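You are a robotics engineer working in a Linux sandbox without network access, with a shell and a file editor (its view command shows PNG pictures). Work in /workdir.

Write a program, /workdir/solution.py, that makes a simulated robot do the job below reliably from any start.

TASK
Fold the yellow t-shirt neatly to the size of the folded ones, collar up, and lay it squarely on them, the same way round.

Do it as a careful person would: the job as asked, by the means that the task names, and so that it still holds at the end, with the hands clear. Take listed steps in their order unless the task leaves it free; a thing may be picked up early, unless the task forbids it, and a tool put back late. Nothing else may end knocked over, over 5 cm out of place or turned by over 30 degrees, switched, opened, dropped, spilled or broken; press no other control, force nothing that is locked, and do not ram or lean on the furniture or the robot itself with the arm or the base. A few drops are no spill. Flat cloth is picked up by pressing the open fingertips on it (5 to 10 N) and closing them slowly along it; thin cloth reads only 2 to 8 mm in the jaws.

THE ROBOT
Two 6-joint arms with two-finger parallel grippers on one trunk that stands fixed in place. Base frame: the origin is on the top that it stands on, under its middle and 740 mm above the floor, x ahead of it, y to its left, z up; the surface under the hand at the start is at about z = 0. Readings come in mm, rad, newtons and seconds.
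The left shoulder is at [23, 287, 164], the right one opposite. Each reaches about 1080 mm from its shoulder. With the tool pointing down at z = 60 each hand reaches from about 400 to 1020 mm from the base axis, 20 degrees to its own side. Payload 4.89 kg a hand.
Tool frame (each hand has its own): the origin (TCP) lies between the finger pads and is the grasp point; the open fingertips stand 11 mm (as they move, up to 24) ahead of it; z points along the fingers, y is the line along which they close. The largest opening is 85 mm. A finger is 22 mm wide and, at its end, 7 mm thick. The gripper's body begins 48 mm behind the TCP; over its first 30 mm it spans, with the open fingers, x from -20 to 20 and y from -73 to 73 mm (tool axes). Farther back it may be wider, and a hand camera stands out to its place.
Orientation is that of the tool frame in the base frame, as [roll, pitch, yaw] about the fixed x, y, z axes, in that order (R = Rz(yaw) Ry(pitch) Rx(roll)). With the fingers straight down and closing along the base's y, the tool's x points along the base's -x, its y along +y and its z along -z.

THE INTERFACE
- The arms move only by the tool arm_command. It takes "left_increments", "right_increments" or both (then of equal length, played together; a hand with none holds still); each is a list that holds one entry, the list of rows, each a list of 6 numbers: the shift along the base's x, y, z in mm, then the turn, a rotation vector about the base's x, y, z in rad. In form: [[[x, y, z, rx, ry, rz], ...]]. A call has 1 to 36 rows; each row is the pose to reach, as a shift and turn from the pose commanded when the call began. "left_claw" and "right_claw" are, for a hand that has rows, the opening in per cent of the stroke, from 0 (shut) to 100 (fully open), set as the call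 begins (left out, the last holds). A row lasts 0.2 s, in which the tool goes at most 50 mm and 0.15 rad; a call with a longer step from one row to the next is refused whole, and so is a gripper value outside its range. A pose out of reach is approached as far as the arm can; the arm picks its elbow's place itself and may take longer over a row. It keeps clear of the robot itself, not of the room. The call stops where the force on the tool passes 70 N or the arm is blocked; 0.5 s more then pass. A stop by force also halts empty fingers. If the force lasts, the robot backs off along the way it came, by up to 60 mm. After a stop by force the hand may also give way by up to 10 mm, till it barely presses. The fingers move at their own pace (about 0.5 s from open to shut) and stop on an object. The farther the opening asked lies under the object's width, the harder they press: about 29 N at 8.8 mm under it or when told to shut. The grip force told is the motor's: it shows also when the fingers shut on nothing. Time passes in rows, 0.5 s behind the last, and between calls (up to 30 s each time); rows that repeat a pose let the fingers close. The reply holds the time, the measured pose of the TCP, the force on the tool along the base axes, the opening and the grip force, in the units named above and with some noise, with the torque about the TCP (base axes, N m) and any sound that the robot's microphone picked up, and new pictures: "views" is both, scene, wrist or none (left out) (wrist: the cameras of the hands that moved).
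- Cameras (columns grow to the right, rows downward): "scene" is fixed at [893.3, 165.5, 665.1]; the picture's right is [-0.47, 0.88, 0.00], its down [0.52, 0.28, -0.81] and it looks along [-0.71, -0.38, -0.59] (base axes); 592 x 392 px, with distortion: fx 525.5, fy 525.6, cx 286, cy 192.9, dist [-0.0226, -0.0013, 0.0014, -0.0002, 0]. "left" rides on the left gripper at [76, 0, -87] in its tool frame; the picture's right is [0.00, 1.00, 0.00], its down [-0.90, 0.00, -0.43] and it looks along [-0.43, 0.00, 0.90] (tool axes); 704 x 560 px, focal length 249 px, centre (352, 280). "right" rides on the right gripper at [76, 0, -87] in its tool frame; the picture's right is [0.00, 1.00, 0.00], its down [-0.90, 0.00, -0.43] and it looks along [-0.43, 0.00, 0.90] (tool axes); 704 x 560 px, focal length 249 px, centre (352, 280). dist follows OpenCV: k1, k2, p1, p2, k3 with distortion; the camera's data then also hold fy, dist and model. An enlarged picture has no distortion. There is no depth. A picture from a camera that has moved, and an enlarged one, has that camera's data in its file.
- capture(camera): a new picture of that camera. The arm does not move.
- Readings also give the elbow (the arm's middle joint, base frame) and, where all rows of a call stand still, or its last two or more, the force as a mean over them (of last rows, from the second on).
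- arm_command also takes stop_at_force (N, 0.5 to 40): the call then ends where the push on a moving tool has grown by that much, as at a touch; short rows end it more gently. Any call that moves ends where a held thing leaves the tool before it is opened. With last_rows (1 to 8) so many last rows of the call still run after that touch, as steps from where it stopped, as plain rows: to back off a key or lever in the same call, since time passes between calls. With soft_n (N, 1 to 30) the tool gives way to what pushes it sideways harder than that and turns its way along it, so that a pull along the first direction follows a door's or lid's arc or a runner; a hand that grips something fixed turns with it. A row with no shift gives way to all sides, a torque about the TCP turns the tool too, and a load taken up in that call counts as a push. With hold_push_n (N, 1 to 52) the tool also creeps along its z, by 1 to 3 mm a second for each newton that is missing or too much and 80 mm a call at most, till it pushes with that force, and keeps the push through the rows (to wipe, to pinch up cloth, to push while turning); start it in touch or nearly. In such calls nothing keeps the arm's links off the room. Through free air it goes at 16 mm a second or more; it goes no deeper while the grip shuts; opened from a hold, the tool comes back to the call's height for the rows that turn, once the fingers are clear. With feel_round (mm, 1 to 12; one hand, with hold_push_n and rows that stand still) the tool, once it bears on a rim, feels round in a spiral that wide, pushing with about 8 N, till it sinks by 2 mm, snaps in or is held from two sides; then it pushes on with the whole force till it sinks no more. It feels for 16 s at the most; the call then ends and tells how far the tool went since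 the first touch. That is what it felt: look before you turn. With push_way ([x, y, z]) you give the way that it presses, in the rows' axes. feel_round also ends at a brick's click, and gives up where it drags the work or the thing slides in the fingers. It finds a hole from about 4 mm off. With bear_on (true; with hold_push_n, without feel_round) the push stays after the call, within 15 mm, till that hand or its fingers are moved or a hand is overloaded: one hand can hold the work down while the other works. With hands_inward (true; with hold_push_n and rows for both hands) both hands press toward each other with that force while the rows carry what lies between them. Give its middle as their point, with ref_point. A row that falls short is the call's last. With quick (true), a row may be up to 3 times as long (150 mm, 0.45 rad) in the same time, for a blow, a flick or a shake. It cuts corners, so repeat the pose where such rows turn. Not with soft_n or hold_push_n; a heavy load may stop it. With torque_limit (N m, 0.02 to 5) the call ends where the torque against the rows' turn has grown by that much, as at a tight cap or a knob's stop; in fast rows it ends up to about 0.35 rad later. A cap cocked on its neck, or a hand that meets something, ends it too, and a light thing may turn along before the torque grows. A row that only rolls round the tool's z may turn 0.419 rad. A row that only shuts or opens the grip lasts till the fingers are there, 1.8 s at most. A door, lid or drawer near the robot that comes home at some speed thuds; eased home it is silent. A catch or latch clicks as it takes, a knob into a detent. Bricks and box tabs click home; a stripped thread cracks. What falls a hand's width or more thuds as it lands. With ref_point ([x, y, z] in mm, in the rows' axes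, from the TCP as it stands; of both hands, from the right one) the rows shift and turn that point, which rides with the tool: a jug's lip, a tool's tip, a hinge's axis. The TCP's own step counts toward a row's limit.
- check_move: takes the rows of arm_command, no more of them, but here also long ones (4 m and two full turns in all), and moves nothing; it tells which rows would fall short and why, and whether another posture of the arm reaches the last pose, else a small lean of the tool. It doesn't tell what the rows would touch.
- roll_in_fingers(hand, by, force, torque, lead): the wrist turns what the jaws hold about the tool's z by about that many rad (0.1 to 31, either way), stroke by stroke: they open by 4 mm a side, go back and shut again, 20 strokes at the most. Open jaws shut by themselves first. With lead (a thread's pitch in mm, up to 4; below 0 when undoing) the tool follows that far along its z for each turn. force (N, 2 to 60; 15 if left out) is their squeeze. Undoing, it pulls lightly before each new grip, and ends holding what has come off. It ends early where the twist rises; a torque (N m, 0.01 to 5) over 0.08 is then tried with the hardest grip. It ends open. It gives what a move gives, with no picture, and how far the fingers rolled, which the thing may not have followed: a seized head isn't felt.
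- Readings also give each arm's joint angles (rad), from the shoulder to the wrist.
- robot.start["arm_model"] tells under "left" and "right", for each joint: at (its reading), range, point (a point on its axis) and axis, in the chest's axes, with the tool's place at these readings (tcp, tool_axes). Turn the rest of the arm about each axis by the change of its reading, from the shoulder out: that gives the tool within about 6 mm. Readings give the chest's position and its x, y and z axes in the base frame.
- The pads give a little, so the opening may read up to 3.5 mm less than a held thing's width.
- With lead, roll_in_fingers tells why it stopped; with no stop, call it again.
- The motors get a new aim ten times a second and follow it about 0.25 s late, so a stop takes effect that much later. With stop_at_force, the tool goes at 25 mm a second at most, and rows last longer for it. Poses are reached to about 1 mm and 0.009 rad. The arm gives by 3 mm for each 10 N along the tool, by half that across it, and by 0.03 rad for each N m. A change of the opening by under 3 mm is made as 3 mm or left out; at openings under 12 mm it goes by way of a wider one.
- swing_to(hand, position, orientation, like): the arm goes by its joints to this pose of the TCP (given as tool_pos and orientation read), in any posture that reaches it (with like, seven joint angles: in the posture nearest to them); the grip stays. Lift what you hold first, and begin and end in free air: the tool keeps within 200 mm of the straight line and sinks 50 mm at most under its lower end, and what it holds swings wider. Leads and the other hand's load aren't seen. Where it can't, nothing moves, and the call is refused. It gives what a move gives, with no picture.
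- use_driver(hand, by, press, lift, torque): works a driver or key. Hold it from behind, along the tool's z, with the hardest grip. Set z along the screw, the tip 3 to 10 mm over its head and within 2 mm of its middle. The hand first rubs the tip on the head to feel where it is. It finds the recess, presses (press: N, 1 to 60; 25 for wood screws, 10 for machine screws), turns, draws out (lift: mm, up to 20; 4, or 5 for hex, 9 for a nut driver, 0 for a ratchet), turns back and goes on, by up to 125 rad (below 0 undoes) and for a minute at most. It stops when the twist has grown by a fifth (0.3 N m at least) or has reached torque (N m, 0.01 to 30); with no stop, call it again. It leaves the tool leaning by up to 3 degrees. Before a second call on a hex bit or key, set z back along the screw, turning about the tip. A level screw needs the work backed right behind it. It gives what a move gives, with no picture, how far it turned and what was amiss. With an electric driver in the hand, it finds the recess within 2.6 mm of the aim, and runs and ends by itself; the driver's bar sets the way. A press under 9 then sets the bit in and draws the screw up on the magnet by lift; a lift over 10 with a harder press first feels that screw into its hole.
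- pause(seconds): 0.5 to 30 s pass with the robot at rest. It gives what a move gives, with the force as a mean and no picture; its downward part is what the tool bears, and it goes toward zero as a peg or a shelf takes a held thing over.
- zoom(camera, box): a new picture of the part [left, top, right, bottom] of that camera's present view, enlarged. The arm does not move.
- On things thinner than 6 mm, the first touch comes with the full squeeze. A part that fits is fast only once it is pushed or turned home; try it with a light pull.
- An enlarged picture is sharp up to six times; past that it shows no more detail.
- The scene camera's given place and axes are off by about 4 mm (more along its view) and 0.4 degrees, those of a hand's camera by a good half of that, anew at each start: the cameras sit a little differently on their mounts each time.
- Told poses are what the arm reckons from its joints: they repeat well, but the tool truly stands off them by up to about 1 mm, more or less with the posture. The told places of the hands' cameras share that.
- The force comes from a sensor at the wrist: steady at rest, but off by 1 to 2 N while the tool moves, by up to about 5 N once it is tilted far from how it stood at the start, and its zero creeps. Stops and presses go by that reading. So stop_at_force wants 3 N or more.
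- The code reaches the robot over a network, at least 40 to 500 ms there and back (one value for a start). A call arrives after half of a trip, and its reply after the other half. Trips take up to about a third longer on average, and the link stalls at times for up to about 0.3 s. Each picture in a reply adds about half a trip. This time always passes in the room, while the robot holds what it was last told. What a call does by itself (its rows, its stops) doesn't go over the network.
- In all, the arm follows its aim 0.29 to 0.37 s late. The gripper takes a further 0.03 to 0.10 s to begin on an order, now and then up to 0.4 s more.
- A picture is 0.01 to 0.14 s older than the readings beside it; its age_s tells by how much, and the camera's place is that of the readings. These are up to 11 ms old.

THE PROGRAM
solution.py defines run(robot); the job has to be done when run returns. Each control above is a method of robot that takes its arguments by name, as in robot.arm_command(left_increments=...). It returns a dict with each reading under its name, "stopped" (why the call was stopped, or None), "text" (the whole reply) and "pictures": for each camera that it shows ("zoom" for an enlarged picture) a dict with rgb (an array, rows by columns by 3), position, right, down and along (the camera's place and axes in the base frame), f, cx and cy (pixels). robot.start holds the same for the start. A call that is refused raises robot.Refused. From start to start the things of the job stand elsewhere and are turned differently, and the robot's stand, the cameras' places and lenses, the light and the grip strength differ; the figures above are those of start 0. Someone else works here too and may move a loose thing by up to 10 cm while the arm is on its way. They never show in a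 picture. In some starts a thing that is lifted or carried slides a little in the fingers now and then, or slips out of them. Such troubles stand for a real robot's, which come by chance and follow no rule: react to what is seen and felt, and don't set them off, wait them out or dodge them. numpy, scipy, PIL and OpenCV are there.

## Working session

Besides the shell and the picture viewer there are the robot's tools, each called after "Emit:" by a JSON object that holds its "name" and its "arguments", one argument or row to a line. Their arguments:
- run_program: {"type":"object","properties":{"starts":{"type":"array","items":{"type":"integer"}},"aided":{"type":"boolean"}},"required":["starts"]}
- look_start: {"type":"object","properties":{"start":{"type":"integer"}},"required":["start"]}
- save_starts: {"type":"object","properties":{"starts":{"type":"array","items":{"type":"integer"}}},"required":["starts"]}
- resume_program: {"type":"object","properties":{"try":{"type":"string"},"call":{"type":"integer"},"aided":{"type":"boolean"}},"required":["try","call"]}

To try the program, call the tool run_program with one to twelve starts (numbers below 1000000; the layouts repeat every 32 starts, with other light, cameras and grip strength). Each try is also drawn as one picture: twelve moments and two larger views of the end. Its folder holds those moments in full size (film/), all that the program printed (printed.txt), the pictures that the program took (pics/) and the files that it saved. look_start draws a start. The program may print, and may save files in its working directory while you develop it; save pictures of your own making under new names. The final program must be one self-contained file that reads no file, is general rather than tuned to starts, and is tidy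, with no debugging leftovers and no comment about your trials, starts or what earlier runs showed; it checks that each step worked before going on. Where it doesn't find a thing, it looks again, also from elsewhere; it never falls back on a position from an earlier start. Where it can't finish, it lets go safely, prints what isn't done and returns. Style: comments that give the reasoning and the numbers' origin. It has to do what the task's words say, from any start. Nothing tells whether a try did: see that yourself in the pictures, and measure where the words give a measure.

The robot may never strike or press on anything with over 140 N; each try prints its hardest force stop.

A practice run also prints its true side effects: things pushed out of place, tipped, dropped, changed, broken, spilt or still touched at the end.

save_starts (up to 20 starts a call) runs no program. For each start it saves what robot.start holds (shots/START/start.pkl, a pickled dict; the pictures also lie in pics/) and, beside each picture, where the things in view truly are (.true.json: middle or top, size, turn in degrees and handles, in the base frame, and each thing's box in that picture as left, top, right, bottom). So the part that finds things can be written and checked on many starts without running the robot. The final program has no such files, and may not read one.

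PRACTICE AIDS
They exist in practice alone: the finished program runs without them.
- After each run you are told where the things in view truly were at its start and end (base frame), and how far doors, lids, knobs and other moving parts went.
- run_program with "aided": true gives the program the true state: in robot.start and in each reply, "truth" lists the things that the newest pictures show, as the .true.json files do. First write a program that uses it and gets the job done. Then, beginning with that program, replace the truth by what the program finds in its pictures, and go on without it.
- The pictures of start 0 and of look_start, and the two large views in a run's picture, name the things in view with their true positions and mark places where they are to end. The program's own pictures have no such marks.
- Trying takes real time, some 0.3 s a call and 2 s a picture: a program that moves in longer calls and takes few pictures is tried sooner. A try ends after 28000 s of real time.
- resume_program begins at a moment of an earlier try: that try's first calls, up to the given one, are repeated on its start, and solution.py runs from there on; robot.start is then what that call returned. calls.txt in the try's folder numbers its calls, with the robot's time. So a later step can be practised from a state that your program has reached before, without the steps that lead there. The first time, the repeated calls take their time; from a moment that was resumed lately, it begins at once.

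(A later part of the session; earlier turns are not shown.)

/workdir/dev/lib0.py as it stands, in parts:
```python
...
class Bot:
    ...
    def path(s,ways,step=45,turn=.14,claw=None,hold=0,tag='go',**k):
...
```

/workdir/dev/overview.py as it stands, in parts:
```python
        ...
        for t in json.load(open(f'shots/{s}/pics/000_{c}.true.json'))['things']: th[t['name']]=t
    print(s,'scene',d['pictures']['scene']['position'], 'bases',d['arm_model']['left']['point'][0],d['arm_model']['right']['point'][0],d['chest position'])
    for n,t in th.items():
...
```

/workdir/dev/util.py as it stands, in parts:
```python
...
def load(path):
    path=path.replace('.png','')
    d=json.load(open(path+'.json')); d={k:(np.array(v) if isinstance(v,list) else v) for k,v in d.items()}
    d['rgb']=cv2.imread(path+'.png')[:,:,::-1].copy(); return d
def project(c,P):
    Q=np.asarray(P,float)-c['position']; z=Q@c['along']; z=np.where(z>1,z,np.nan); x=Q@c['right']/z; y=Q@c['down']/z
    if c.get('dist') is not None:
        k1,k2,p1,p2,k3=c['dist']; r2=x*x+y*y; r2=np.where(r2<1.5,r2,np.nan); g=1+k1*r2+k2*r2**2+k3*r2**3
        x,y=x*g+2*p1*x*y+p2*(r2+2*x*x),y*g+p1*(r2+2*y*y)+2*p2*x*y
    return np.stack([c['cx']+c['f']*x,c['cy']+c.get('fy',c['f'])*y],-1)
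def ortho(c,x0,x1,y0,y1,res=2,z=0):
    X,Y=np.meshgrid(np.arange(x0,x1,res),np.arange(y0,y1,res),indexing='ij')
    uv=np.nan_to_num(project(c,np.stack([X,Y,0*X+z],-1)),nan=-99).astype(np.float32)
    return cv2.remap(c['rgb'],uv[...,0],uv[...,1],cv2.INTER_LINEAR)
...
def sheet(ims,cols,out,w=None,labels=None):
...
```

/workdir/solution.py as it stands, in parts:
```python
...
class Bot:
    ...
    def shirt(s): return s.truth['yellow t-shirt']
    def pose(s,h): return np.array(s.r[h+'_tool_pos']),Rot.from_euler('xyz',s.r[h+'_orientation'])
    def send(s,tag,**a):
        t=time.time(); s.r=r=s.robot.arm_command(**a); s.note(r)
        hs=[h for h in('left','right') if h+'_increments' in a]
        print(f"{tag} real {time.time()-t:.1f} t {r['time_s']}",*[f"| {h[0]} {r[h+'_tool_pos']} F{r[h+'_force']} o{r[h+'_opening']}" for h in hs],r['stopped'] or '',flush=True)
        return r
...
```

View /workdir/tmp/a.png

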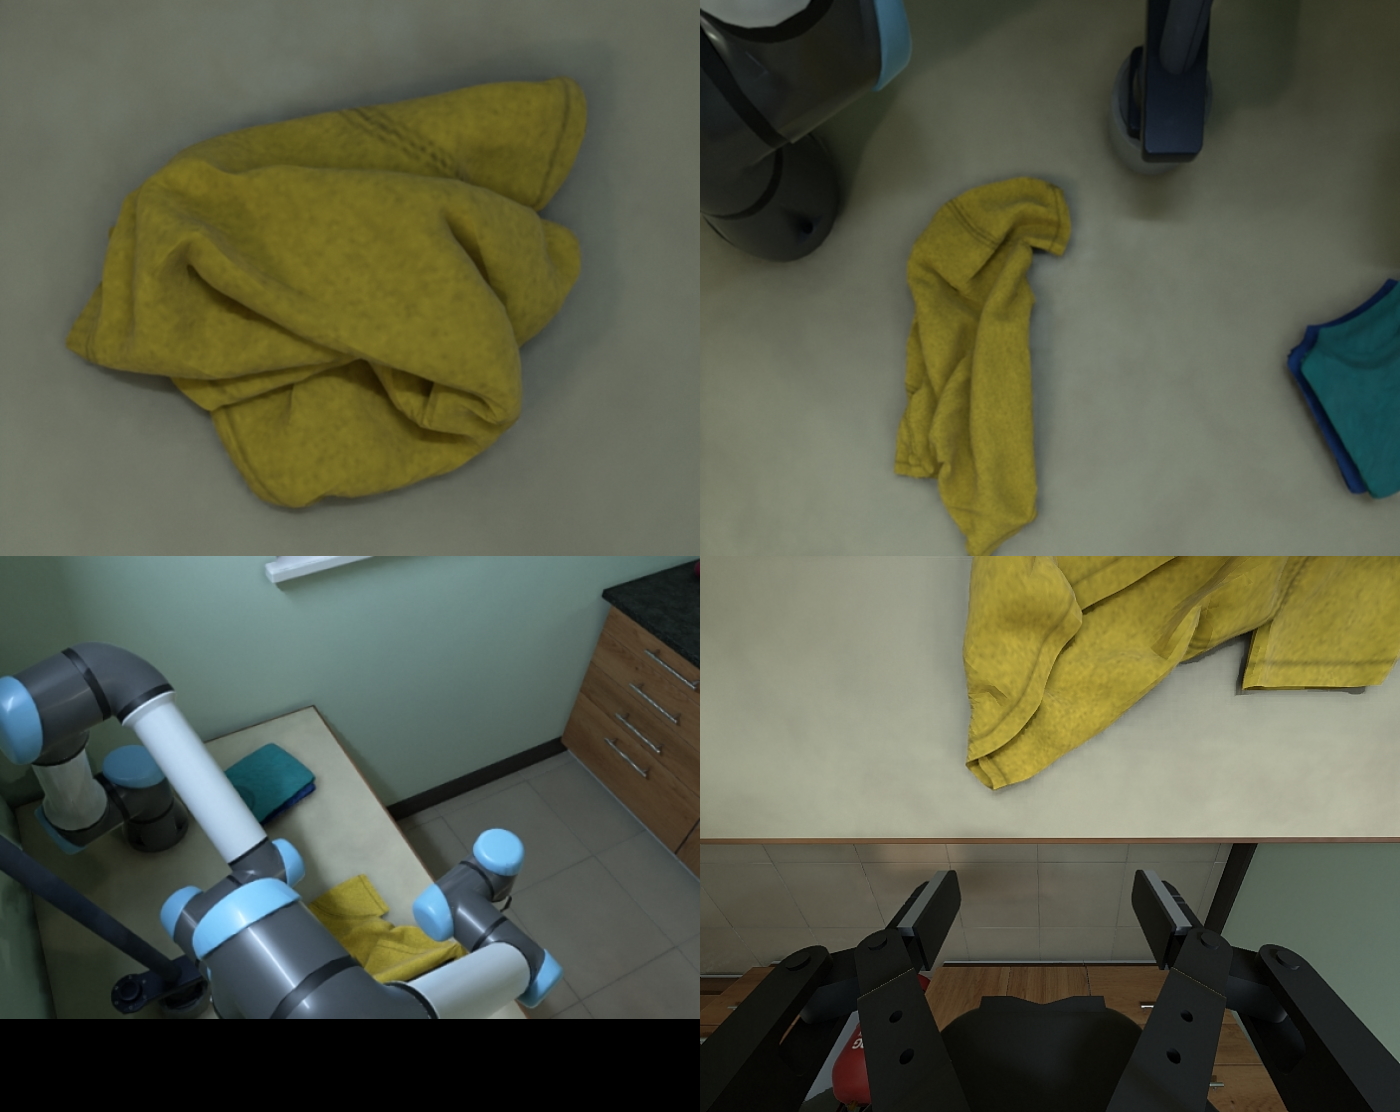

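Emit:
{"name": "save_starts", "arguments": {
  "starts": [32,36,41,43,44,46,52,70]
}}

```text
shots/32: start.pkl, pics/000_scene.true.json, pics/000_right.true.json, pics/000_left.true.json
shots/36: start.pkl, pics/000_scene.true.json, pics/000_right.true.json, pics/000_left.true.json
shots/41: start.pkl, pics/000_scene.true.json, pics/000_right.true.json, pics/000_left.true.json
shots/43: start.pkl, pics/000_scene.true.json, pics/000_right.true.json, pics/000_left.true.json
shots/44: start.pkl, pics/000_scene.true.json, pics/000_right.true.json, pics/000_left.true.json
shots/46: start.pkl, pics/000_scene.true.json, pics/000_right.true.json, pics/000_left.true.json
shots/52: start.pkl, pics/000_scene.true.json, pics/000_right.true.json, pics/000_left.true.json
shots/70: start.pkl, pics/000_scene.true.json, pics/000_right.true.json, pics/000_left.true.json
```

```bash
cd /workdir; cat > tmp/t.py <<'E'
import sys,pickle; sys.path.insert(0,'dev')
from util import *
out={}
for s in list(range(32))+[32,36,41,43,44,46,52,70]:
    th={}
    for c in ('scene','left','right'):
        for t in json.load(open(f'shots/{s}/pics/000_{c}.true.json'))['things']: th[t['name']]=t
    flip=s%32 in(6,12)
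    c=load(f'shots/{s}/pics/000_right'); y=c['position'][1]
    o=ortho(c,380,760,y-150,y+100,1).astype(float).mean(1); g=np.abs(np.diff(cv2.GaussianBlur(o,(1,5),0),axis=0)).sum(1)/(o.sum(1)[1:]+30)
    g[o.sum(1)[:-1]<20]=0; g[:int(max(0,c['position'][0]-0.4*c['position'][2]-380+10))]=0
    e=380+np.argmax(g>0.6*g[:240 if not flip else 380].max())
    c=load(f'shots/{s}/pics/000_'+('right' if flip else 'left'))
    o=ortho(c,e-40,e-10,*((-900,-480) if flip else (480,900)),1).astype(float).mean(0)
    if flip: o=o[::-1]
    g=-np.diff(cv2.GaussianBlur(o,(1,5),0),axis=0).sum(1)/(o.sum(1)[1:]+30); g[o.sum(1)[1:]<15]=0
    w=480+np.argmax(g>.06)
    p=th.get('folded teal t-shirt')
    print(s,'edge',e,'side',w,'heap',th['yellow t-shirt']['centre'][:2],'pile',p and (p['centre'][:2],p['yaw']), pickle.load(open(f'shots/{s}/start.pkl','rb'))['left_tool_pos'])
E
python3 tmp/t.py
```

```text
0 edge 557 side 525 heap [361.0, -59.0] pile ([279.0, 293.0], 122.0) [541.2, 147.7, 296.1]
1 edge 505 side 578 heap [243.0, 7.0] pile ([338.0, 373.0], 104.0) [511.3, 231.0, 330.1]
2 edge 561 side 618 heap [324.0, 113.0] pile ([298.0, 342.0], 60.0) [540.1, 325.8, 327.0]
3 edge 503 side 675 heap [270.0, 99.0] pile ([274.0, 549.0], 87.0) [510.7, 442.0, 363.5]
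4 edge 512 side 576 heap [236.0, -14.0] pile None [599.1, 222.5, 340.4]
5 edge 505 side 774 heap [253.0, 236.0] pile ([285.0, 553.0], 99.0) [438.6, 593.2, 293.2]
6 edge 730 side 522 heap [217.0, 48.0] pile ([256.0, -247.0], -121.0) [581.0, 420.5, 355.7]
7 edge 557 side 526 heap [360.0, -27.0] pile ([412.0, 228.0], 98.0) [547.1, 124.5, 264.9]
8 edge 503 side 525 heap [299.0, -2.0] pile ([287.0, 251.0], 85.0) [531.9, 179.2, 326.5]
9 edge 559 side 523 heap [309.0, -103.0] pile None [679.6, 264.7, 267.8]
10 edge 551 side 622 heap [306.0, 118.0] pile ([323.0, 428.0], 61.0) [646.4, 399.7, 262.6]
11 edge 504 side 573 heap [215.0, 62.0] pile None [627.6, 336.4, 324.9]
12 edge 728 side 514 heap [203.0, 63.0] pile None [568.6, 442.4, 330.7]
13 edge 556 side 527 heap [302.0, -30.0] pile ([372.0, 292.0], 96.0) [605.1, 139.2, 276.6]
14 edge 456 side 623 heap [189.0, 26.0] pile ([307.0, 479.0], 101.0) [567.5, 448.6, 331.8]
15 edge 558 side 522 heap [370.0, -73.0] pile ([300.0, 351.0], 101.0) [527.1, 192.7, 359.1]
16 edge 505 side 775 heap [277.0, 262.0] pile ([313.0, 523.0], 61.0) [440.8, 543.0, 263.8]
17 edge 506 side 581 heap [350.0, -7.0] pile ([281.0, 324.0], 102.0) [525.6, 196.5, 335.3]
18 edge 553 side 627 heap [296.0, 27.0] pile ([321.0, 408.0], 108.0) [674.9, 421.6, 292.4]
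19 edge 556 side 523 heap [310.0, -84.0] pile ([371.0, 338.0], 80.0) [553.2, 223.1, 293.7]
20 edge 455 side 725 heap [195.0, 136.0] pile ([244.0, 601.0], 94.0) [383.3, 591.9, 333.3]
21 edge 556 side 529 heap [284.0, 16.0] pile ([317.0, 385.0], 95.0) [543.4, 141.7, 262.4]
22 edge 555 side 630 heap [299.0, 90.0] pile ([313.0, 344.0], 94.0) [554.0, 373.3, 314.7]
23 edge 504 side 876 heap [283.0, 368.0] pile ([238.0, 646.0], 61.0) [442.7, 536.7, 328.3]
24 edge 509 side 522 heap [211.0, -81.0] pile ([365.0, 287.0], 92.0) [549.2, 115.4, 332.1]
25 edge 503 side 574 heap [328.0, 47.0] pile ([336.0, 285.0], 71.0) [529.3, 323.1, 343.5]
26 edge 552 side 525 heap [318.0, -45.0] pile ([282.0, 238.0], 67.0) [550.1, 109.9, 273.9]
27 edge 553 side 624 heap [263.0, 100.0] pile ([284.0, 334.0], 74.0) [642.4, 391.5, 257.9]
28 edge 508 side 523 heap [242.0, 11.0] pile ([352.0, 281.0], 95.0) [544.0, 137.6, 290.0]
29 edge 556 side 524 heap [301.0, 23.0] pile ([306.0, 251.0], 101.0) [541.7, 146.6, 337.8]
30 edge 557 side 723 heap [298.0, 194.0] pile ([354.0, 528.0], 66.0) [404.0, 561.1, 285.7]
31 edge 508 side 571 heap [240.0, 70.0] pile ([289.0, 305.0], 117.0) [587.4, 328.8, 362.4]
32 edge 552 side 528 heap [361.0, -60.0] pile ([279.0, 293.0], 122.0) [596.8, 162.2, 256.1]
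36 edge 503 side 577 heap [236.0, -14.0] pile None [598.0, 239.3, 352.4]
41 edge 554 side 528 heap [309.0, -103.0] pile ([276.0, 277.0], 115.0) [544.2, 134.0, 345.8]
43 edge 505 side 576 heap [215.0, 62.0] pile ([303.0, 441.0], 98.0) [621.2, 323.0, 270.4]
44 edge 731 side 525 heap [203.0, 63.0] pile None [528.1, 440.2, 344.6]
46 edge 449 side 625 heap [189.0, 26.0] pile ([308.0, 479.0], 101.0) [488.2, 437.0, 270.4]
52 edge 457 side 722 heap [195.0, 136.0] pile ([244.0, 601.0], 94.0) [359.2, 519.4, 298.1]
70 edge 731 side 527 heap [217.0, 48.0] pile ([256.0, -247.0], -121.0) [625.9, 472.3, 316.1]
```

Emit:
{"name": "save_starts", "arguments": {
  "starts": [38,76,102,108,134,140,166,172]
}}

```text
shots/38: start.pkl, pics/000_scene.true.json, pics/000_right.true.json, pics/000_left.true.json
shots/76: start.pkl, pics/000_scene.true.json, pics/000_right.true.json, pics/000_left.true.json
shots/102: start.pkl, pics/000_scene.true.json, pics/000_right.true.json, pics/000_left.true.json
shots/108: start.pkl, pics/000_scene.true.json, pics/000_right.true.json, pics/000_left.true.json
shots/134: start.pkl, pics/000_scene.true.json, pics/000_right.true.json, pics/000_left.true.json
shots/140: start.pkl, pics/000_scene.true.json, pics/000_right.true.json, pics/000_left.true.json
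shots/166: start.pkl, pics/000_scene.true.json, pics/000_right.true.json, pics/000_left.true.json
shots/172: start.pkl, pics/000_scene.true.json, pics/000_right.true.json, pics/000_left.true.json
```

```bash
cd /workdir; cat > tmp/t.py <<'E'
import sys; sys.path.insert(0,'dev')
from util import *
# pole seen side-on: rectify scene pictures onto the planes y=0 and x=0
def plane(c,ax):
    A,Zs=np.meshgrid(np.arange(-250,250,2.),np.arange(900,-20,-2.))
    P=np.stack([A,0*A,Zs] if ax==0 else [0*A,A,Zs],-1)
    uv=np.nan_to_num(project(c,P),nan=-99).astype(np.float32); im=cv2.remap(c['rgb'],uv[...,0],uv[...,1],1)
    for a in range(-200,201,100):
        for z in range(0,900,100): cv2.circle(im,((a+250)//2,(900-z)//2),1,(255,0,0),-1)
    return im
sheet([plane(load(f'shots/{s}/pics/000_scene'),ax) for s,ax in((7,0),(20,0),(16,0),(18,0),(4,1),(21,1))],6,'tmp/a.png')
E
python3 tmp/t.py
```

```text
(no output)
```

View /workdir/tmp/a.png

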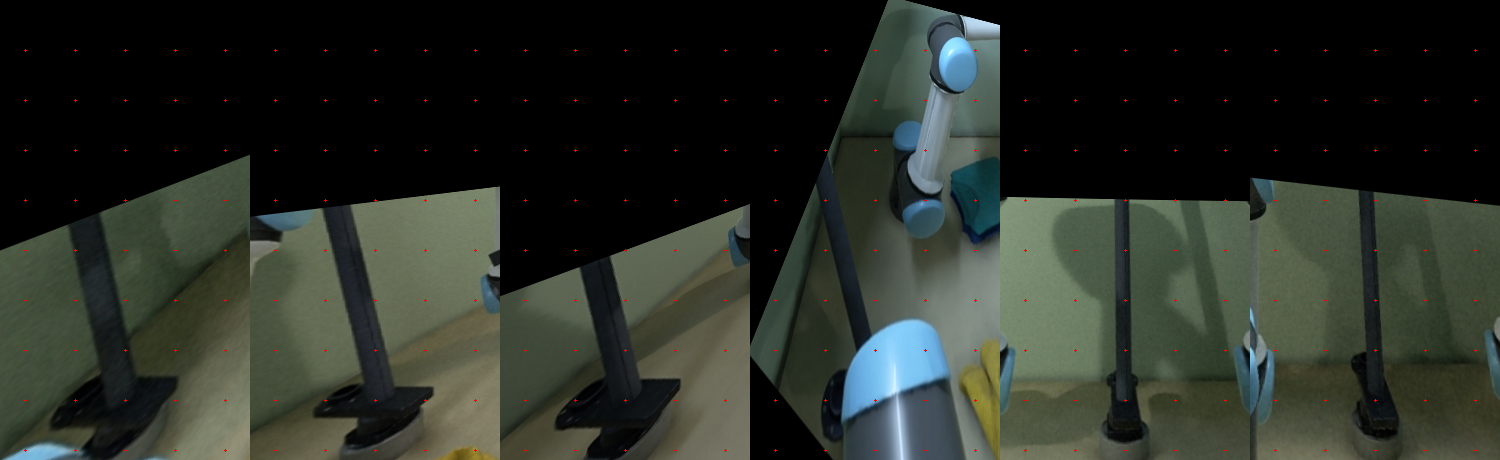

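```bash
cd /workdir; mkdir -p src; cat > src/p0_head.py <<'E'
"""Fold the yellow t-shirt and lay it on the pile of folded ones."""
import cv2
import numpy as np
from scipy import ndimage, optimize
from scipy.spatial.transform import Rotation

HANDS = ("left", "right")
UP = np.array([0.0, 0.0, 1.0])


class Trouble(Exception):
    """A step that did not work and cannot simply be repeated."""


def unit(v):
    v = np.asarray(v, float)
    return v / max(np.linalg.norm(v), 1e-9)


def heading(v):
    return np.arctan2(v[1], v[0])


def direction(angle):
    return np.array([np.cos(angle), np.sin(angle)])


def across(v):
    """The plane vector turned a quarter turn to the left."""
    return np.array([-v[1], v[0]])


def wrap(angle, period=2 * np.pi):
    return (angle + period / 2) % period - period / 2


def at(xy, z):
    return np.array([xy[0], xy[1], z], float)


E
cat > src/p1_arm.py <<'E'
# ---------------------------------------------------------------- the arms

# Shut fingertips stand 24 mm ahead of the TCP. Every place in this program is that of the
# fingertips, so that the tool can lean without moving the cloth that it holds.
TIP = 24.0
FINGERS_DOWN = np.diag([-1.0, 1.0, -1.0])
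# Link lengths and sideways offsets in mm, read off arm_model.
UPPER_ARM, FOREARM, WRIST_LINK, TOOL_LINK = 425.0, 392.0, 100.0, 242.0
SHOULDER_OFFSET, ELBOW_OFFSET, WRIST_OFFSET = 138.0, 7.0, 134.0
# The robot's own mast as balls (x, y, z, radius): foot, bracket, and the pole that leans back.
MAST = np.array([[0, 0, 20, 55], [58, 0, 105, 35], [0, 0, 105, 42], [-60, 0, 105, 42]]
                + [[-0.215 * (z - 110), 0, z, 34] for z in range(150, 800, 45)], float)
CLEARANCE = 12.0  # kept between a link and anything else, on top of the rounded-up radii
LEANS = np.array([[0.0, 0.0]] + [np.radians(size) * direction(turn)
                                 for size in (8, 16, 24, 32, 40, 50)
                                 for turn in np.arange(12) * np.pi / 6])


def tool_axes(yaw, leans):
    """Tool frames for fingers down, turned by yaw and then leant by level rotation vectors."""
    leans = np.atleast_2d(leans)
    lean = Rotation.from_rotvec(np.c_[leans, np.zeros(len(leans))])
    return (lean * Rotation.from_rotvec(yaw * UP)).as_matrix() @ FINGERS_DOWN


class Arm:
    """The links of one arm as a chain of balls, for any number of tool poses at once."""

    # Link, the places of its balls along it, and their radius (housings rounded up).
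    LINKS = (("base", (0, 0.5), 70), ("shoulder", (0, 0.5, 1), 63),
             ("upper", (0.15, 0.3, 0.45, 0.6, 0.75, 0.9), 52), ("elbow", (0, 0.5, 1), 62),
             ("fore", (0.15, 0.3, 0.45, 0.6, 0.75, 0.9), 46), ("wrist1", (0, 0.5, 1), 46),
             ("wrist2", (0, 0.5), 46), ("tool", (0, 0.33, 0.67, 1), 44),
             ("camera", (1,), 28), ("jaws", (0, 1), 30), ("fingers", (0, 1), 20))
    NAMES = np.array([name for name, places, _ in LINKS for _ in places])
    RADII = np.array([radius for _, places, radius in LINKS for _ in places], float)
    ROOT = np.isin(NAMES, ("base", "shoulder", "upper"))
    HAND = np.isin(NAMES, ("tool", "camera", "jaws", "fingers"))

    def __init__(self, hand, start):
        self.mirror = 1.0 if hand == "right" else -1.0
        self.base = np.array(start["arm_model"][hand]["point"][0]) + start["chest position"]

    def balls(self, tip, axes):
        """Ball centres for each pose, and how far (mm) the pose is inside the arm's range."""
        z = axes[:, :, 2]
        tcp = tip - TIP * z
        wrist3 = tcp - TOOL_LINK * z
        out = wrist3 - self.base
        radius = np.hypot(out[:, 0], out[:, 1])
        swing = np.arctan2(out[:, 1], out[:, 0]) - self.mirror * np.arcsin(
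            WRIST_OFFSET / np.maximum(radius, WRIST_OFFSET))
        ahead = np.stack([np.cos(swing), np.sin(swing), 0 * swing], 1)
        inward = self.mirror * np.cross(UP, ahead)
        link = self.mirror * np.cross(z, inward)
        link /= np.maximum(np.linalg.norm(link, axis=1, keepdims=True), 1e-6)
        wrist2 = wrist3 - WRIST_LINK * link
        wrist1 = wrist2 - (WRIST_OFFSET - ELBOW_OFFSET) * inward
        far, high = ((wrist1 - self.base) * ahead).sum(1), wrist1[:, 2] - self.base[2]
        span = np.maximum(np.hypot(far, high), 1.0)
        rise = np.arctan2(high, far) + np.arccos(np.clip(
            (UPPER_ARM ** 2 + span ** 2 - FOREARM ** 2) / (2 * UPPER_ARM * span), -1, 1))
        elbow = self.base + UPPER_ARM * (np.cos(rise)[:, None] * ahead + np.sin(rise)[:, None] * UP)
        base = np.broadcast_to(self.base, tcp.shape)
        jaw, finger = 42 * axes[:, :, 1], 14 * axes[:, :, 1]
        ends = {"base": (base - 130 * UP, base), "shoulder": (base, base + 150 * inward),
                "upper": (base + SHOULDER_OFFSET * inward, elbow + SHOULDER_OFFSET * inward),
                "elbow": (elbow + 150 * inward, elbow), "fore": (elbow, wrist1),
                "wrist1": (wrist1 - 15 * inward, wrist2), "wrist2": (wrist2 - 15 * link, wrist3),
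                "tool": (wrist3 - 15 * z, tcp - 100 * z),
                "camera": (tcp, tcp + 76 * axes[:, :, 0] - 92 * z),
                "jaws": (tcp - 55 * z - jaw, tcp - 55 * z + jaw),
                "fingers": (tcp - finger, tcp + finger)}
        centres = np.stack([ends[name][0] + place * (ends[name][1] - ends[name][0])
                            for name, places, _ in self.LINKS for place in places], 1)
        # The last joint turns 175 degrees either way from where the camera faces the wrist.
        twist = np.arccos(np.clip(-(axes[:, :, 0] * link).sum(1), -1, 1))
        room = np.min([UPPER_ARM + FOREARM - span, span - 130, radius - WRIST_OFFSET - 25,
                       300 * (np.radians(168) - twist)], 0)
        return centres, room

    def clearance(self, tip, axes, walls, others):
        """Least gap (mm) of each pose to the walls, the table, the mast, itself and other balls."""
        centres, room = self.balls(tip, axes)
        moving = centres[:, self.NAMES != "base"]
        radii = self.RADII[self.NAMES != "base", None]
        gaps = [room, (moving[:, :, :2] - radii - walls[0]).min((1, 2)),
                (walls[1] - radii - moving[:, :, :2]).min((1, 2))]
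        raised = ~np.isin(self.NAMES, ("base", "fingers"))
        gaps.append((centres[:, raised, 2] - self.RADII[raised]).min(1))
        for balls in (MAST, others):
            if balls is not None:
                gaps.append(ball_gap(centres, self.RADII, balls[None, :, :3], balls[:, 3]))
        own = self.ROOT | (self.NAMES == "fore")
        gaps.append(ball_gap(centres[:, self.HAND], self.RADII[self.HAND],
                             centres[:, own], self.RADII[own]))
        return np.min(gaps, 0)


def ball_gap(a, radii_a, b, radii_b):
    """Least gap between two sets of balls, for each pose."""
    squares = (a * a).sum(2)[:, :, None] + (b * b).sum(2)[:, None] - 2 * a @ b.transpose(0, 2, 1)
    return (np.sqrt(np.maximum(squares, 0)) - radii_a[:, None] - radii_b).min((1, 2))


class Pose:
    """Where the fingertips are to be. Unless a lean is given, the planner picks the least one
    that clears the room; "level" keeps both fingertips at one height, as a pinch needs."""

    def __init__(self, tip, yaw, lean=None):
        self.tip, self.yaw, self.lean = np.asarray(tip, float), float(yaw), lean

    def leans(self):
        if self.lean is None:
            return LEANS
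        if isinstance(self.lean, str):
            return np.radians(np.arange(-40, 41, 4))[:, None] * across(direction(self.yaw))
        return np.atleast_2d(self.lean)

    def axes(self):
        return tool_axes(self.yaw, self.lean)[0]


class Planner:
    """Chooses the tool's lean along a way so that no link meets a wall or the other arm."""

    def __init__(self, start):
        self.arms = {hand: Arm(hand, start) for hand in HANDS}
        self.walls = np.array([[-2000.0, -2000.0], [2000.0, 2000.0]])

    def balls(self, hand, pose):
        centres, _ = self.arms[hand].balls(pose.tip[None], pose.axes()[None])
        return np.c_[centres[0], Arm.RADII]

    def gaps(self, hand, pose, others=None):
        leans = pose.leans()
        tips = np.tile(pose.tip, (len(leans), 1))
        return self.arms[hand].clearance(tips, tool_axes(pose.yaw, leans), self.walls, others)

    def _lean_along(self, hand, poses, others):
        """Dynamic programming over the way: little lean, changing slowly, always clear."""
        total, last, back, gaps = None, None, [], []
        for pose, balls in zip(poses, others):
            leans = pose.leans()
            gaps.append(self.gaps(hand, pose, balls))
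            cost = np.linalg.norm(leans, axis=1) + 0.3 * np.maximum(CLEARANCE + 6 - gaps[-1], 0)
            if total is None:
                total = cost
            else:
                step = total + 8 * ((leans[:, None] - last) ** 2).sum(2)
                back.append(step.argmin(1))
                total = cost + step.min(1)
            last = leans
        picks = [int(total.argmin())]
        for table in reversed(back):
            picks.insert(0, int(table[picks[0]]))
        chosen = [Pose(p.tip, p.yaw, p.leans()[i]) for p, i in zip(poses, picks)]
        return chosen, [g[i] for g, i in zip(gaps, picks)]

    def plan(self, ways):
        """ways: for each hand a list of poses, all of one length, or one pose for a hand at rest.
        Returns the ways with leans chosen and points put between, and the least gap on them."""
        moving = [hand for hand in ways if len(ways[hand]) > 1] or list(ways)
        dense = {hand: [ways[hand][0]] for hand in moving}
        for i in range(1, len(ways[moving[0]])):
            count = int(np.ceil(max(max(np.linalg.norm(ways[h][i].tip - ways[h][i - 1].tip) / 95,
                                        abs(ways[h][i].yaw - ways[h][i - 1].yaw) / 0.55, 1)
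                                    for h in moving)))
            for hand in moving:
                a, b = ways[hand][i - 1], ways[hand][i]
                dense[hand] += [Pose(a.tip + (b.tip - a.tip) * k / count,
                                     a.yaw + (b.yaw - a.yaw) * k / count) for k in range(1, count)]
                dense[hand].append(b)
        length = len(dense[moving[0]])
        balls = {hand: [None] * length for hand in HANDS}
        for hand in set(ways) - set(moving):
            balls[hand] = [self.balls(hand, ways[hand][0])] * length
        chosen, gaps = {}, {}
        # With two hands on the move, each gives way to the other in turn.
        for turn, hand in enumerate(moving * (2 if len(moving) > 1 else 1)):
            other = HANDS[1 - HANDS.index(hand)]
            chosen[hand], gaps[hand] = self._lean_along(hand, dense[hand], balls[other])
            balls[hand] = [self.balls(hand, pose) for pose in chosen[hand]]
            if turn == 1 and min(min(g) for g in gaps.values()) >= CLEARANCE + 6:
                break
        # A way may begin in a tight spot, as long as it gets no tighter.
        least = min(min(g[1:] or g) + max(CLEARANCE - g[0], 0) * (len(g) > 1) for g in gaps.values())
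        return chosen, least


class Hands:
    """Moves the arms along planned ways and keeps the newest readings."""

    def __init__(self, robot):
        self.robot, self.reply = robot, robot.start
        self.planner = Planner(robot.start)
        self.yaw = {hand: 0.0 for hand in HANDS}

    def pose(self, hand):
        axes = Rotation.from_euler("xyz", self.reply[hand + "_orientation"]).as_matrix()
        z = axes[:, 2]
        pivot = np.cross(-UP, z)
        lean = unit(pivot) * np.arctan2(np.linalg.norm(pivot), -z[2])
        y = Rotation.from_rotvec(-lean).apply(axes[:, 1])
        self.yaw[hand] += wrap(heading(y) - np.pi / 2 - self.yaw[hand])
        return Pose(self.reply[hand + "_tool_pos"] + TIP * z, self.yaw[hand], lean[:2])

    def opening(self, hand):
        return self.reply[hand + "_opening"]

    def plan(self, ways):
        return self.planner.plan({h: [self.pose(h)] + list(ways.get(h, [])) for h in HANDS})

    def command(self, rows, opening=None, **options):
        for hand in rows:
            options[hand + "_increments"] = [np.asarray(rows[hand]).tolist()]
            if opening is not None:
                options[hand + "_claw"] = min(opening / 0.85, 100.0)
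        self.reply = self.robot.arm_command(**options)
        return self.reply["stopped"]

    def move(self, ways, step=48.0, opening=None, **options):
        """Follow the ways at `step` mm a row. Returns why the robot stopped short, or None."""
        chosen, gap = self.plan(ways)
        if gap < CLEARANCE - 8:
            raise Trouble("the arms have no room for a move")
        track = {hand: [] for hand in chosen}
        for i in range(1, len(next(iter(chosen.values())))):
            legs = {}
            for hand, poses in chosen.items():
                a, b = poses[i - 1], poses[i]
                turn = Rotation.from_matrix(b.axes() @ a.axes().T).as_rotvec()
                legs[hand] = a, b.tip - a.tip, turn
            count = int(np.ceil(max(max(np.linalg.norm(shift) / step, np.linalg.norm(turn) / 0.14,
                                        (np.linalg.norm(shift) + TIP * np.linalg.norm(turn)) / 49, 1)
                                    for _, shift, turn in legs.values())))
            for hand, (a, shift, turn) in legs.items():
                for k in np.arange(1, count + 1) / count:
                    axes = Rotation.from_rotvec(k * turn).as_matrix() @ a.axes()
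                    track[hand].append((a.tip + k * shift - TIP * axes[:, 2], axes))
        origin = {hand: (p[0].tip - TIP * p[0].axes()[:, 2], p[0].axes()) for hand, p in chosen.items()}
        for first in range(0, len(next(iter(track.values()))), 36):
            rows = {}
            for hand in track:
                part, (tcp0, axes0) = track[hand][first:first + 36], origin[hand]
                rows[hand] = [np.r_[tcp - tcp0, Rotation.from_matrix(axes @ axes0.T).as_rotvec()]
                              for tcp, axes in part]
                origin[hand] = part[-1]
            stopped = self.command(rows, opening, **options)
            if stopped:
                return stopped
        self.yaw.update({hand: poses[-1].yaw for hand, poses in chosen.items()})
        return None

    def stay(self, hands, rows=1, opening=None, **options):
        return self.command({hand: np.zeros((rows, 6)) for hand in hands}, opening, **options)


E
cat > dev/devlib.py <<'E'
# ---- development only
import time,json,pickle
LOG=open('log.txt','a')
def log(*a):
    print(*a,file=LOG,flush=True)
class Spy:
    def __init__(s,robot):
        s._r=robot; s.start=robot.start; s.Refused=robot.Refused; s.truth={}; s.n=0; s._note(robot.start); s.t0=time.time()
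    def _note(s,r):
        for t in r.get('truth',[]) or []: s.truth[t['name']]=t
    def shirt(s): return s.truth.get('yellow t-shirt')
    def __getattr__(s,name):
        f=getattr(s._r,name)
        def call(**a):
            t=time.time(); r=f(**a); s._note(r); s.n+=1; s.last=r
            hs=[h for h in HANDS if h+'_increments' in a]
            n=len(a[hs[0]+'_increments'][0]) if hs else 0
            ex={k:(round(v,1) if isinstance(v,float) else v) for k,v in a.items() if 'increments' not in k}
            log(f"  #{s.n} {name[:7]} {n}r {ex} real {time.time()-t:.0f}/{time.time()-s.t0:.0f} t {r.get('time_s')}",*[f"| {h[0]} {np.round(r[h+'_tool_pos']).astype(int).tolist()} F{r[h+'_force']} o{r[h+'_opening']}" for h in hs],(r.get('stopped') or '')[:110])
            if r.get('pictures') and 'truth' in r: log('   TRUTH',s.n,json.dumps(s.shirt()))
            return r
        return call
def variant(robot):
    p=robot.start['left_tool_pos']
    return min(TOOLPOS,key=lambda k:np.linalg.norm(np.subtract(TOOLPOS[k],p)))
E
cat > dev/build.py <<'E'
import sys,glob,pickle,os
parts=sys.argv[1:]
src=''.join(open(p).read() for p in parts)
if any('devlib' in p for p in parts):
    tp={int(os.path.basename(d)):pickle.load(open(d+'/start.pkl','rb'))['left_tool_pos'] for d in glob.glob('shots/*')}
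    src+=f'\nTOOLPOS={tp}\n'
open('solution.py','w').write(src); compile(src,'solution.py','exec'); print('built',len(src.splitlines()),'lines')
E
cat > dev/e4.py <<'E'
def close_yaw(ang,ref): return ref+wrap(ang-np.pi/2-ref,np.pi)
def e_look(H,c=(430,130)):
    up={h:Pose(at(H.pose(h).tip,max(H.pose(h).tip[2],160)),H.pose(h).yaw) for h in HANDS}
    H.move({'left':[up['left'],Pose([c[0]+20,c[1],470],0,[0,.2])],'right':[up['right'],Pose([480,-280,330],0)]},opening=50,views='wrist')
    H.robot.zoom(camera='left',box=[352-176,30,352+176,310])
def e_pinch(H,pts,yaws,opening,mode):
    H.move({h:[Pose(at(pts[h],90),yaws[h]),Pose(at(pts[h],2 if mode!='fast' else 0.5),yaws[h],'level')] for h in pts},opening=opening)
    if mode=='slow':
        H.stay(list(pts),1,opening=0,hold_push_n=7)
    elif mode=='press':
        H.stay(list(pts),2,hold_push_n=7); H.stay(list(pts),2,opening=0,hold_push_n=7)
    else:
        H.stay(list(pts),2,opening=0)
def e_op(H,A,B,inset,span,length,opening,mode,par,c):
    A,B=sorted([np.array(A[:2]),np.array(B[:2])],key=lambda p:-p[1]); d=unit(A-B); ang=heading(d)
    A=A+unit(c-A)*inset; B=B+unit(c-B)*inset
    yaw=close_yaw(ang+(0 if par else np.pi/2),0 if par else -.3)
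    e_pinch(H,{'left':A,'right':B},{'left':yaw,'right':yaw},opening,mode)
    yaw+=wrap(np.pi/2-ang); yc=130; s={'left':1,'right':-1}; P={'left':A,'right':B}
    top=length+40
    H.move({h:[Pose(at(P[h],120),H.pose(h).yaw),Pose([560,yc+s[h]*(span/2-25),top],yaw)] for h in HANDS})
    H.move({h:[Pose([560,yc+s[h]*(span/2+40),top],yaw)] for h in HANDS},step=6,stop_at_force=3,views='scene')
    L=np.linalg.norm(H.pose('left').tip-H.pose('right').tip); log('span',L); L-=8
    x0=620
    H.move({h:[Pose([x0,yc+s[h]*L/2,top-20],yaw),Pose([x0-25,yc+s[h]*L/2,length-70],yaw),Pose([x0-length+10,yc+s[h]*L/2,18],yaw)] for h in HANDS})
    H.stay(HANDS,1,opening=50)
    e_look(H)
def run(robot):
    k=variant(robot); robot=Spy(robot); H=Hands(robot); H.planner.walls=np.array([[-2000,-520],[725,2000.]])
    opening,mode,par,second=VARS[k]; log('variant',k,VARS[k])
    t=robot.shirt(); c=np.array(t['centre'][:2]); C=np.array(t['corners'])[:,:2]
    i,j=max(((i,j) for i in range(4) for j in range(4)),key=lambda ij:np.linalg.norm(C[ij[0]]-C[ij[1]]))
    e_op(H,C[i],C[j],15,420,370,opening,mode,par,c)
    t=robot.shirt(); c=np.array(t['centre'][:2]); oc=t['own_corners']
    e_op(H,oc[2],oc[3],18,470,330,opening,mode,par,c)
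    t=robot.shirt(); c=np.array(t['centre'][:2]); oc=t['own_corners']
    e_op(H,oc[0],oc[1],22,260,400,opening,mode,par,c)
VARS={6:(30,'slow',1,0),12:(30,'slow',0,0),38:(30,'fast',1,0),44:(30,'fast',0,0),70:(30,'press',1,0),76:(30,'press',0,0),102:(22,'slow',1,0),108:(22,'slow',0,0),134:(22,'fast',1,0),140:(22,'fast',0,0),166:(40,'fast',1,0),172:(40,'fast',0,0)}
E
cat > dev/fake0.py <<'E'
# kinematic stand-in: checks the call's form and follows the rows
import pickle,json,sys,numpy as np,time
from scipy.spatial.transform import Rotation as R
class Fake:
    class Refused(Exception): pass
    def __init__(s,k):
        s.start=pickle.load(open(f'/workdir/shots/{k}/start.pkl','rb')); th={}
        for c in ('scene','left','right'):
            for t in json.load(open(f'/workdir/shots/{k}/pics/000_{c}.true.json'))['things']: th[t['name']]=t
        s.start['truth']=list(th.values()); s.r=dict(s.start); s.r['pictures']={}
    def arm_command(s,**a):
        r=dict(s.r)
        for h in('left','right'):
            if h+'_increments' in a:
                rows=np.array(a[h+'_increments'][0]); assert 1<=len(rows)<=36
                assert np.linalg.norm(np.diff(np.r_[[[0]*6],rows][:,:3],axis=0),axis=1).max()<=50
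                Q=R.from_rotvec(np.r_[[[0]*3],rows[:,3:]]); assert (Q[1:]*Q[:-1].inv()).magnitude().max()<=.15
                r[h+'_tool_pos']=(r[h+'_tool_pos']+rows[-1,:3]).tolist(); r[h+'_orientation']=(Q[-1]*R.from_euler('xyz',r[h+'_orientation'])).as_euler('xyz').tolist()
        r['time_s']=round(r['time_s']+.2*len(rows)+.8,1); s.r=r; return r
    def zoom(s,**a): return s.r
    capture=zoom
if __name__=='__main__':
    import os; src=open('/workdir/solution.py').read(); os.chdir('/workdir/tmp')
    for k in sys.argv[1:]:
        if os.path.exists('log.txt'): os.remove('log.txt')
        g={}; exec(compile(src,'solution.py','exec'),g); t=time.time()
        try: g['run'](Fake(int(k)))
        except g['Trouble'] as e: print(k,'TROUBLE',e,open('log.txt').read().splitlines()[-1][:200])
        print(k,round(time.time()-t,1))
E
python3 dev/build.py src/p0_head.py src/p1_arm.py dev/devlib.py dev/e4.py; python3 dev/fake0.py 6 12 38; cut -c1-170 tmp/log.txt | head -12
```

```text
built 363 lines
6 TROUBLE the arms have no room for a move   #16 zoom 0r {'camera': 'left', 'box': [176, 30, 528, 310]} real 0/1 t 39.6 
6 0.7
12 0.8
38 TROUBLE the arms have no room for a move   #16 zoom 0r {'camera': 'left', 'box': [176, 30, 528, 310]} real 0/0 t 40.0 
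38 0.6
variant 38 (30, 'fast', 1, 0)
  #1 arm_com 16r {'left_claw': 35.3, 'right_claw': 35.3} real 0/0 t 4.0 | l [138, 112, 24] F[0.0, 0.0, 0.0] o85.1 | r [274, -58, 24] F[0.0, 0.0, 0.0] o85.1 
  #2 arm_com 2r {'left_claw': 0.0, 'right_claw': 0.0} real 0/0 t 5.2 | l [138, 112, 24] F[0.0, 0.0, 0.0] o85.1 | r [274, -58, 24] F[0.0, 0.0, 0.0] o85.1 
  #3 arm_com 16r {} real 0/0 t 9.2 | l [560, 315, 434] F[0.0, 0.0, 0.0] o85.1 | r [560, -55, 434] F[0.0, 0.0, 0.0] o85.1 
  #4 arm_com 11r {'stop_at_force': 3, 'views': 'scene'} real 0/0 t 12.2 | l [560, 380, 434] F[0.0, 0.0, 0.0] o85.1 | r [560, -120, 434] F[0.0, 0.0, 0.0] o85.1 
span 500.0
  #5 arm_com 14r {} real 0/0 t 15.8 | l [262, 373, 42] F[0.0, 0.0, 0.0] o85.1 | r [260, -116, 42] F[0.0, 0.0, 0.0] o85.1 
  #6 arm_com 1r {'left_claw': 58.8, 'right_claw': 58.8} real 0/0 t 16.8 | l [262, 373, 42] F[0.0, 0.0, 0.0] o85.1 | r [260, -116, 42] F[0.0, 0.0, 0.0] o85.1 
  #7 arm_com 14r {'views': 'wrist', 'left_claw': 58.8, 'right_claw': 58.8} real 0/0 t 20.4 | l [455, 130, 494] F[0.0, 0.0, 0.0] o85.1 | r [480, -280, 354] F[0.0, 0.0, 0.0
  #8 zoom 0r {'camera': 'left', 'box': [176, 30, 528, 310]} real 0/0 t 20.4 
  #9 arm_com 12r {'left_claw': 35.3, 'right_claw': 35.3} real 0/0 t 23.6 | l [212, 125, 24] F[0.0, 0.0, 0.0] o85.1 | r [258, -24, 22] F[0.0, 0.0, 0.0] o85.1 
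  #10 arm_com 2r {'left_claw': 0.0, 'right_claw': 0.0} real 0/0 t 24.8 | l [212, 125, 24] F[0.0, 0.0, 0.0] o85.1 | r [258, -24, 22] F[0.0, 0.0, 0.0] o85.1 
```

```bash
cd /workdir; sed -i 's/yc=130/yc=170/; s/c=(430,130)/c=(430,170)/' dev/e4.py; python3 dev/build.py src/p0_head.py src/p1_arm.py dev/devlib.py dev/e4.py; python3 dev/fake0.py 12 | cut -c1-200
```

```text
built 363 lines
12 1.0
```

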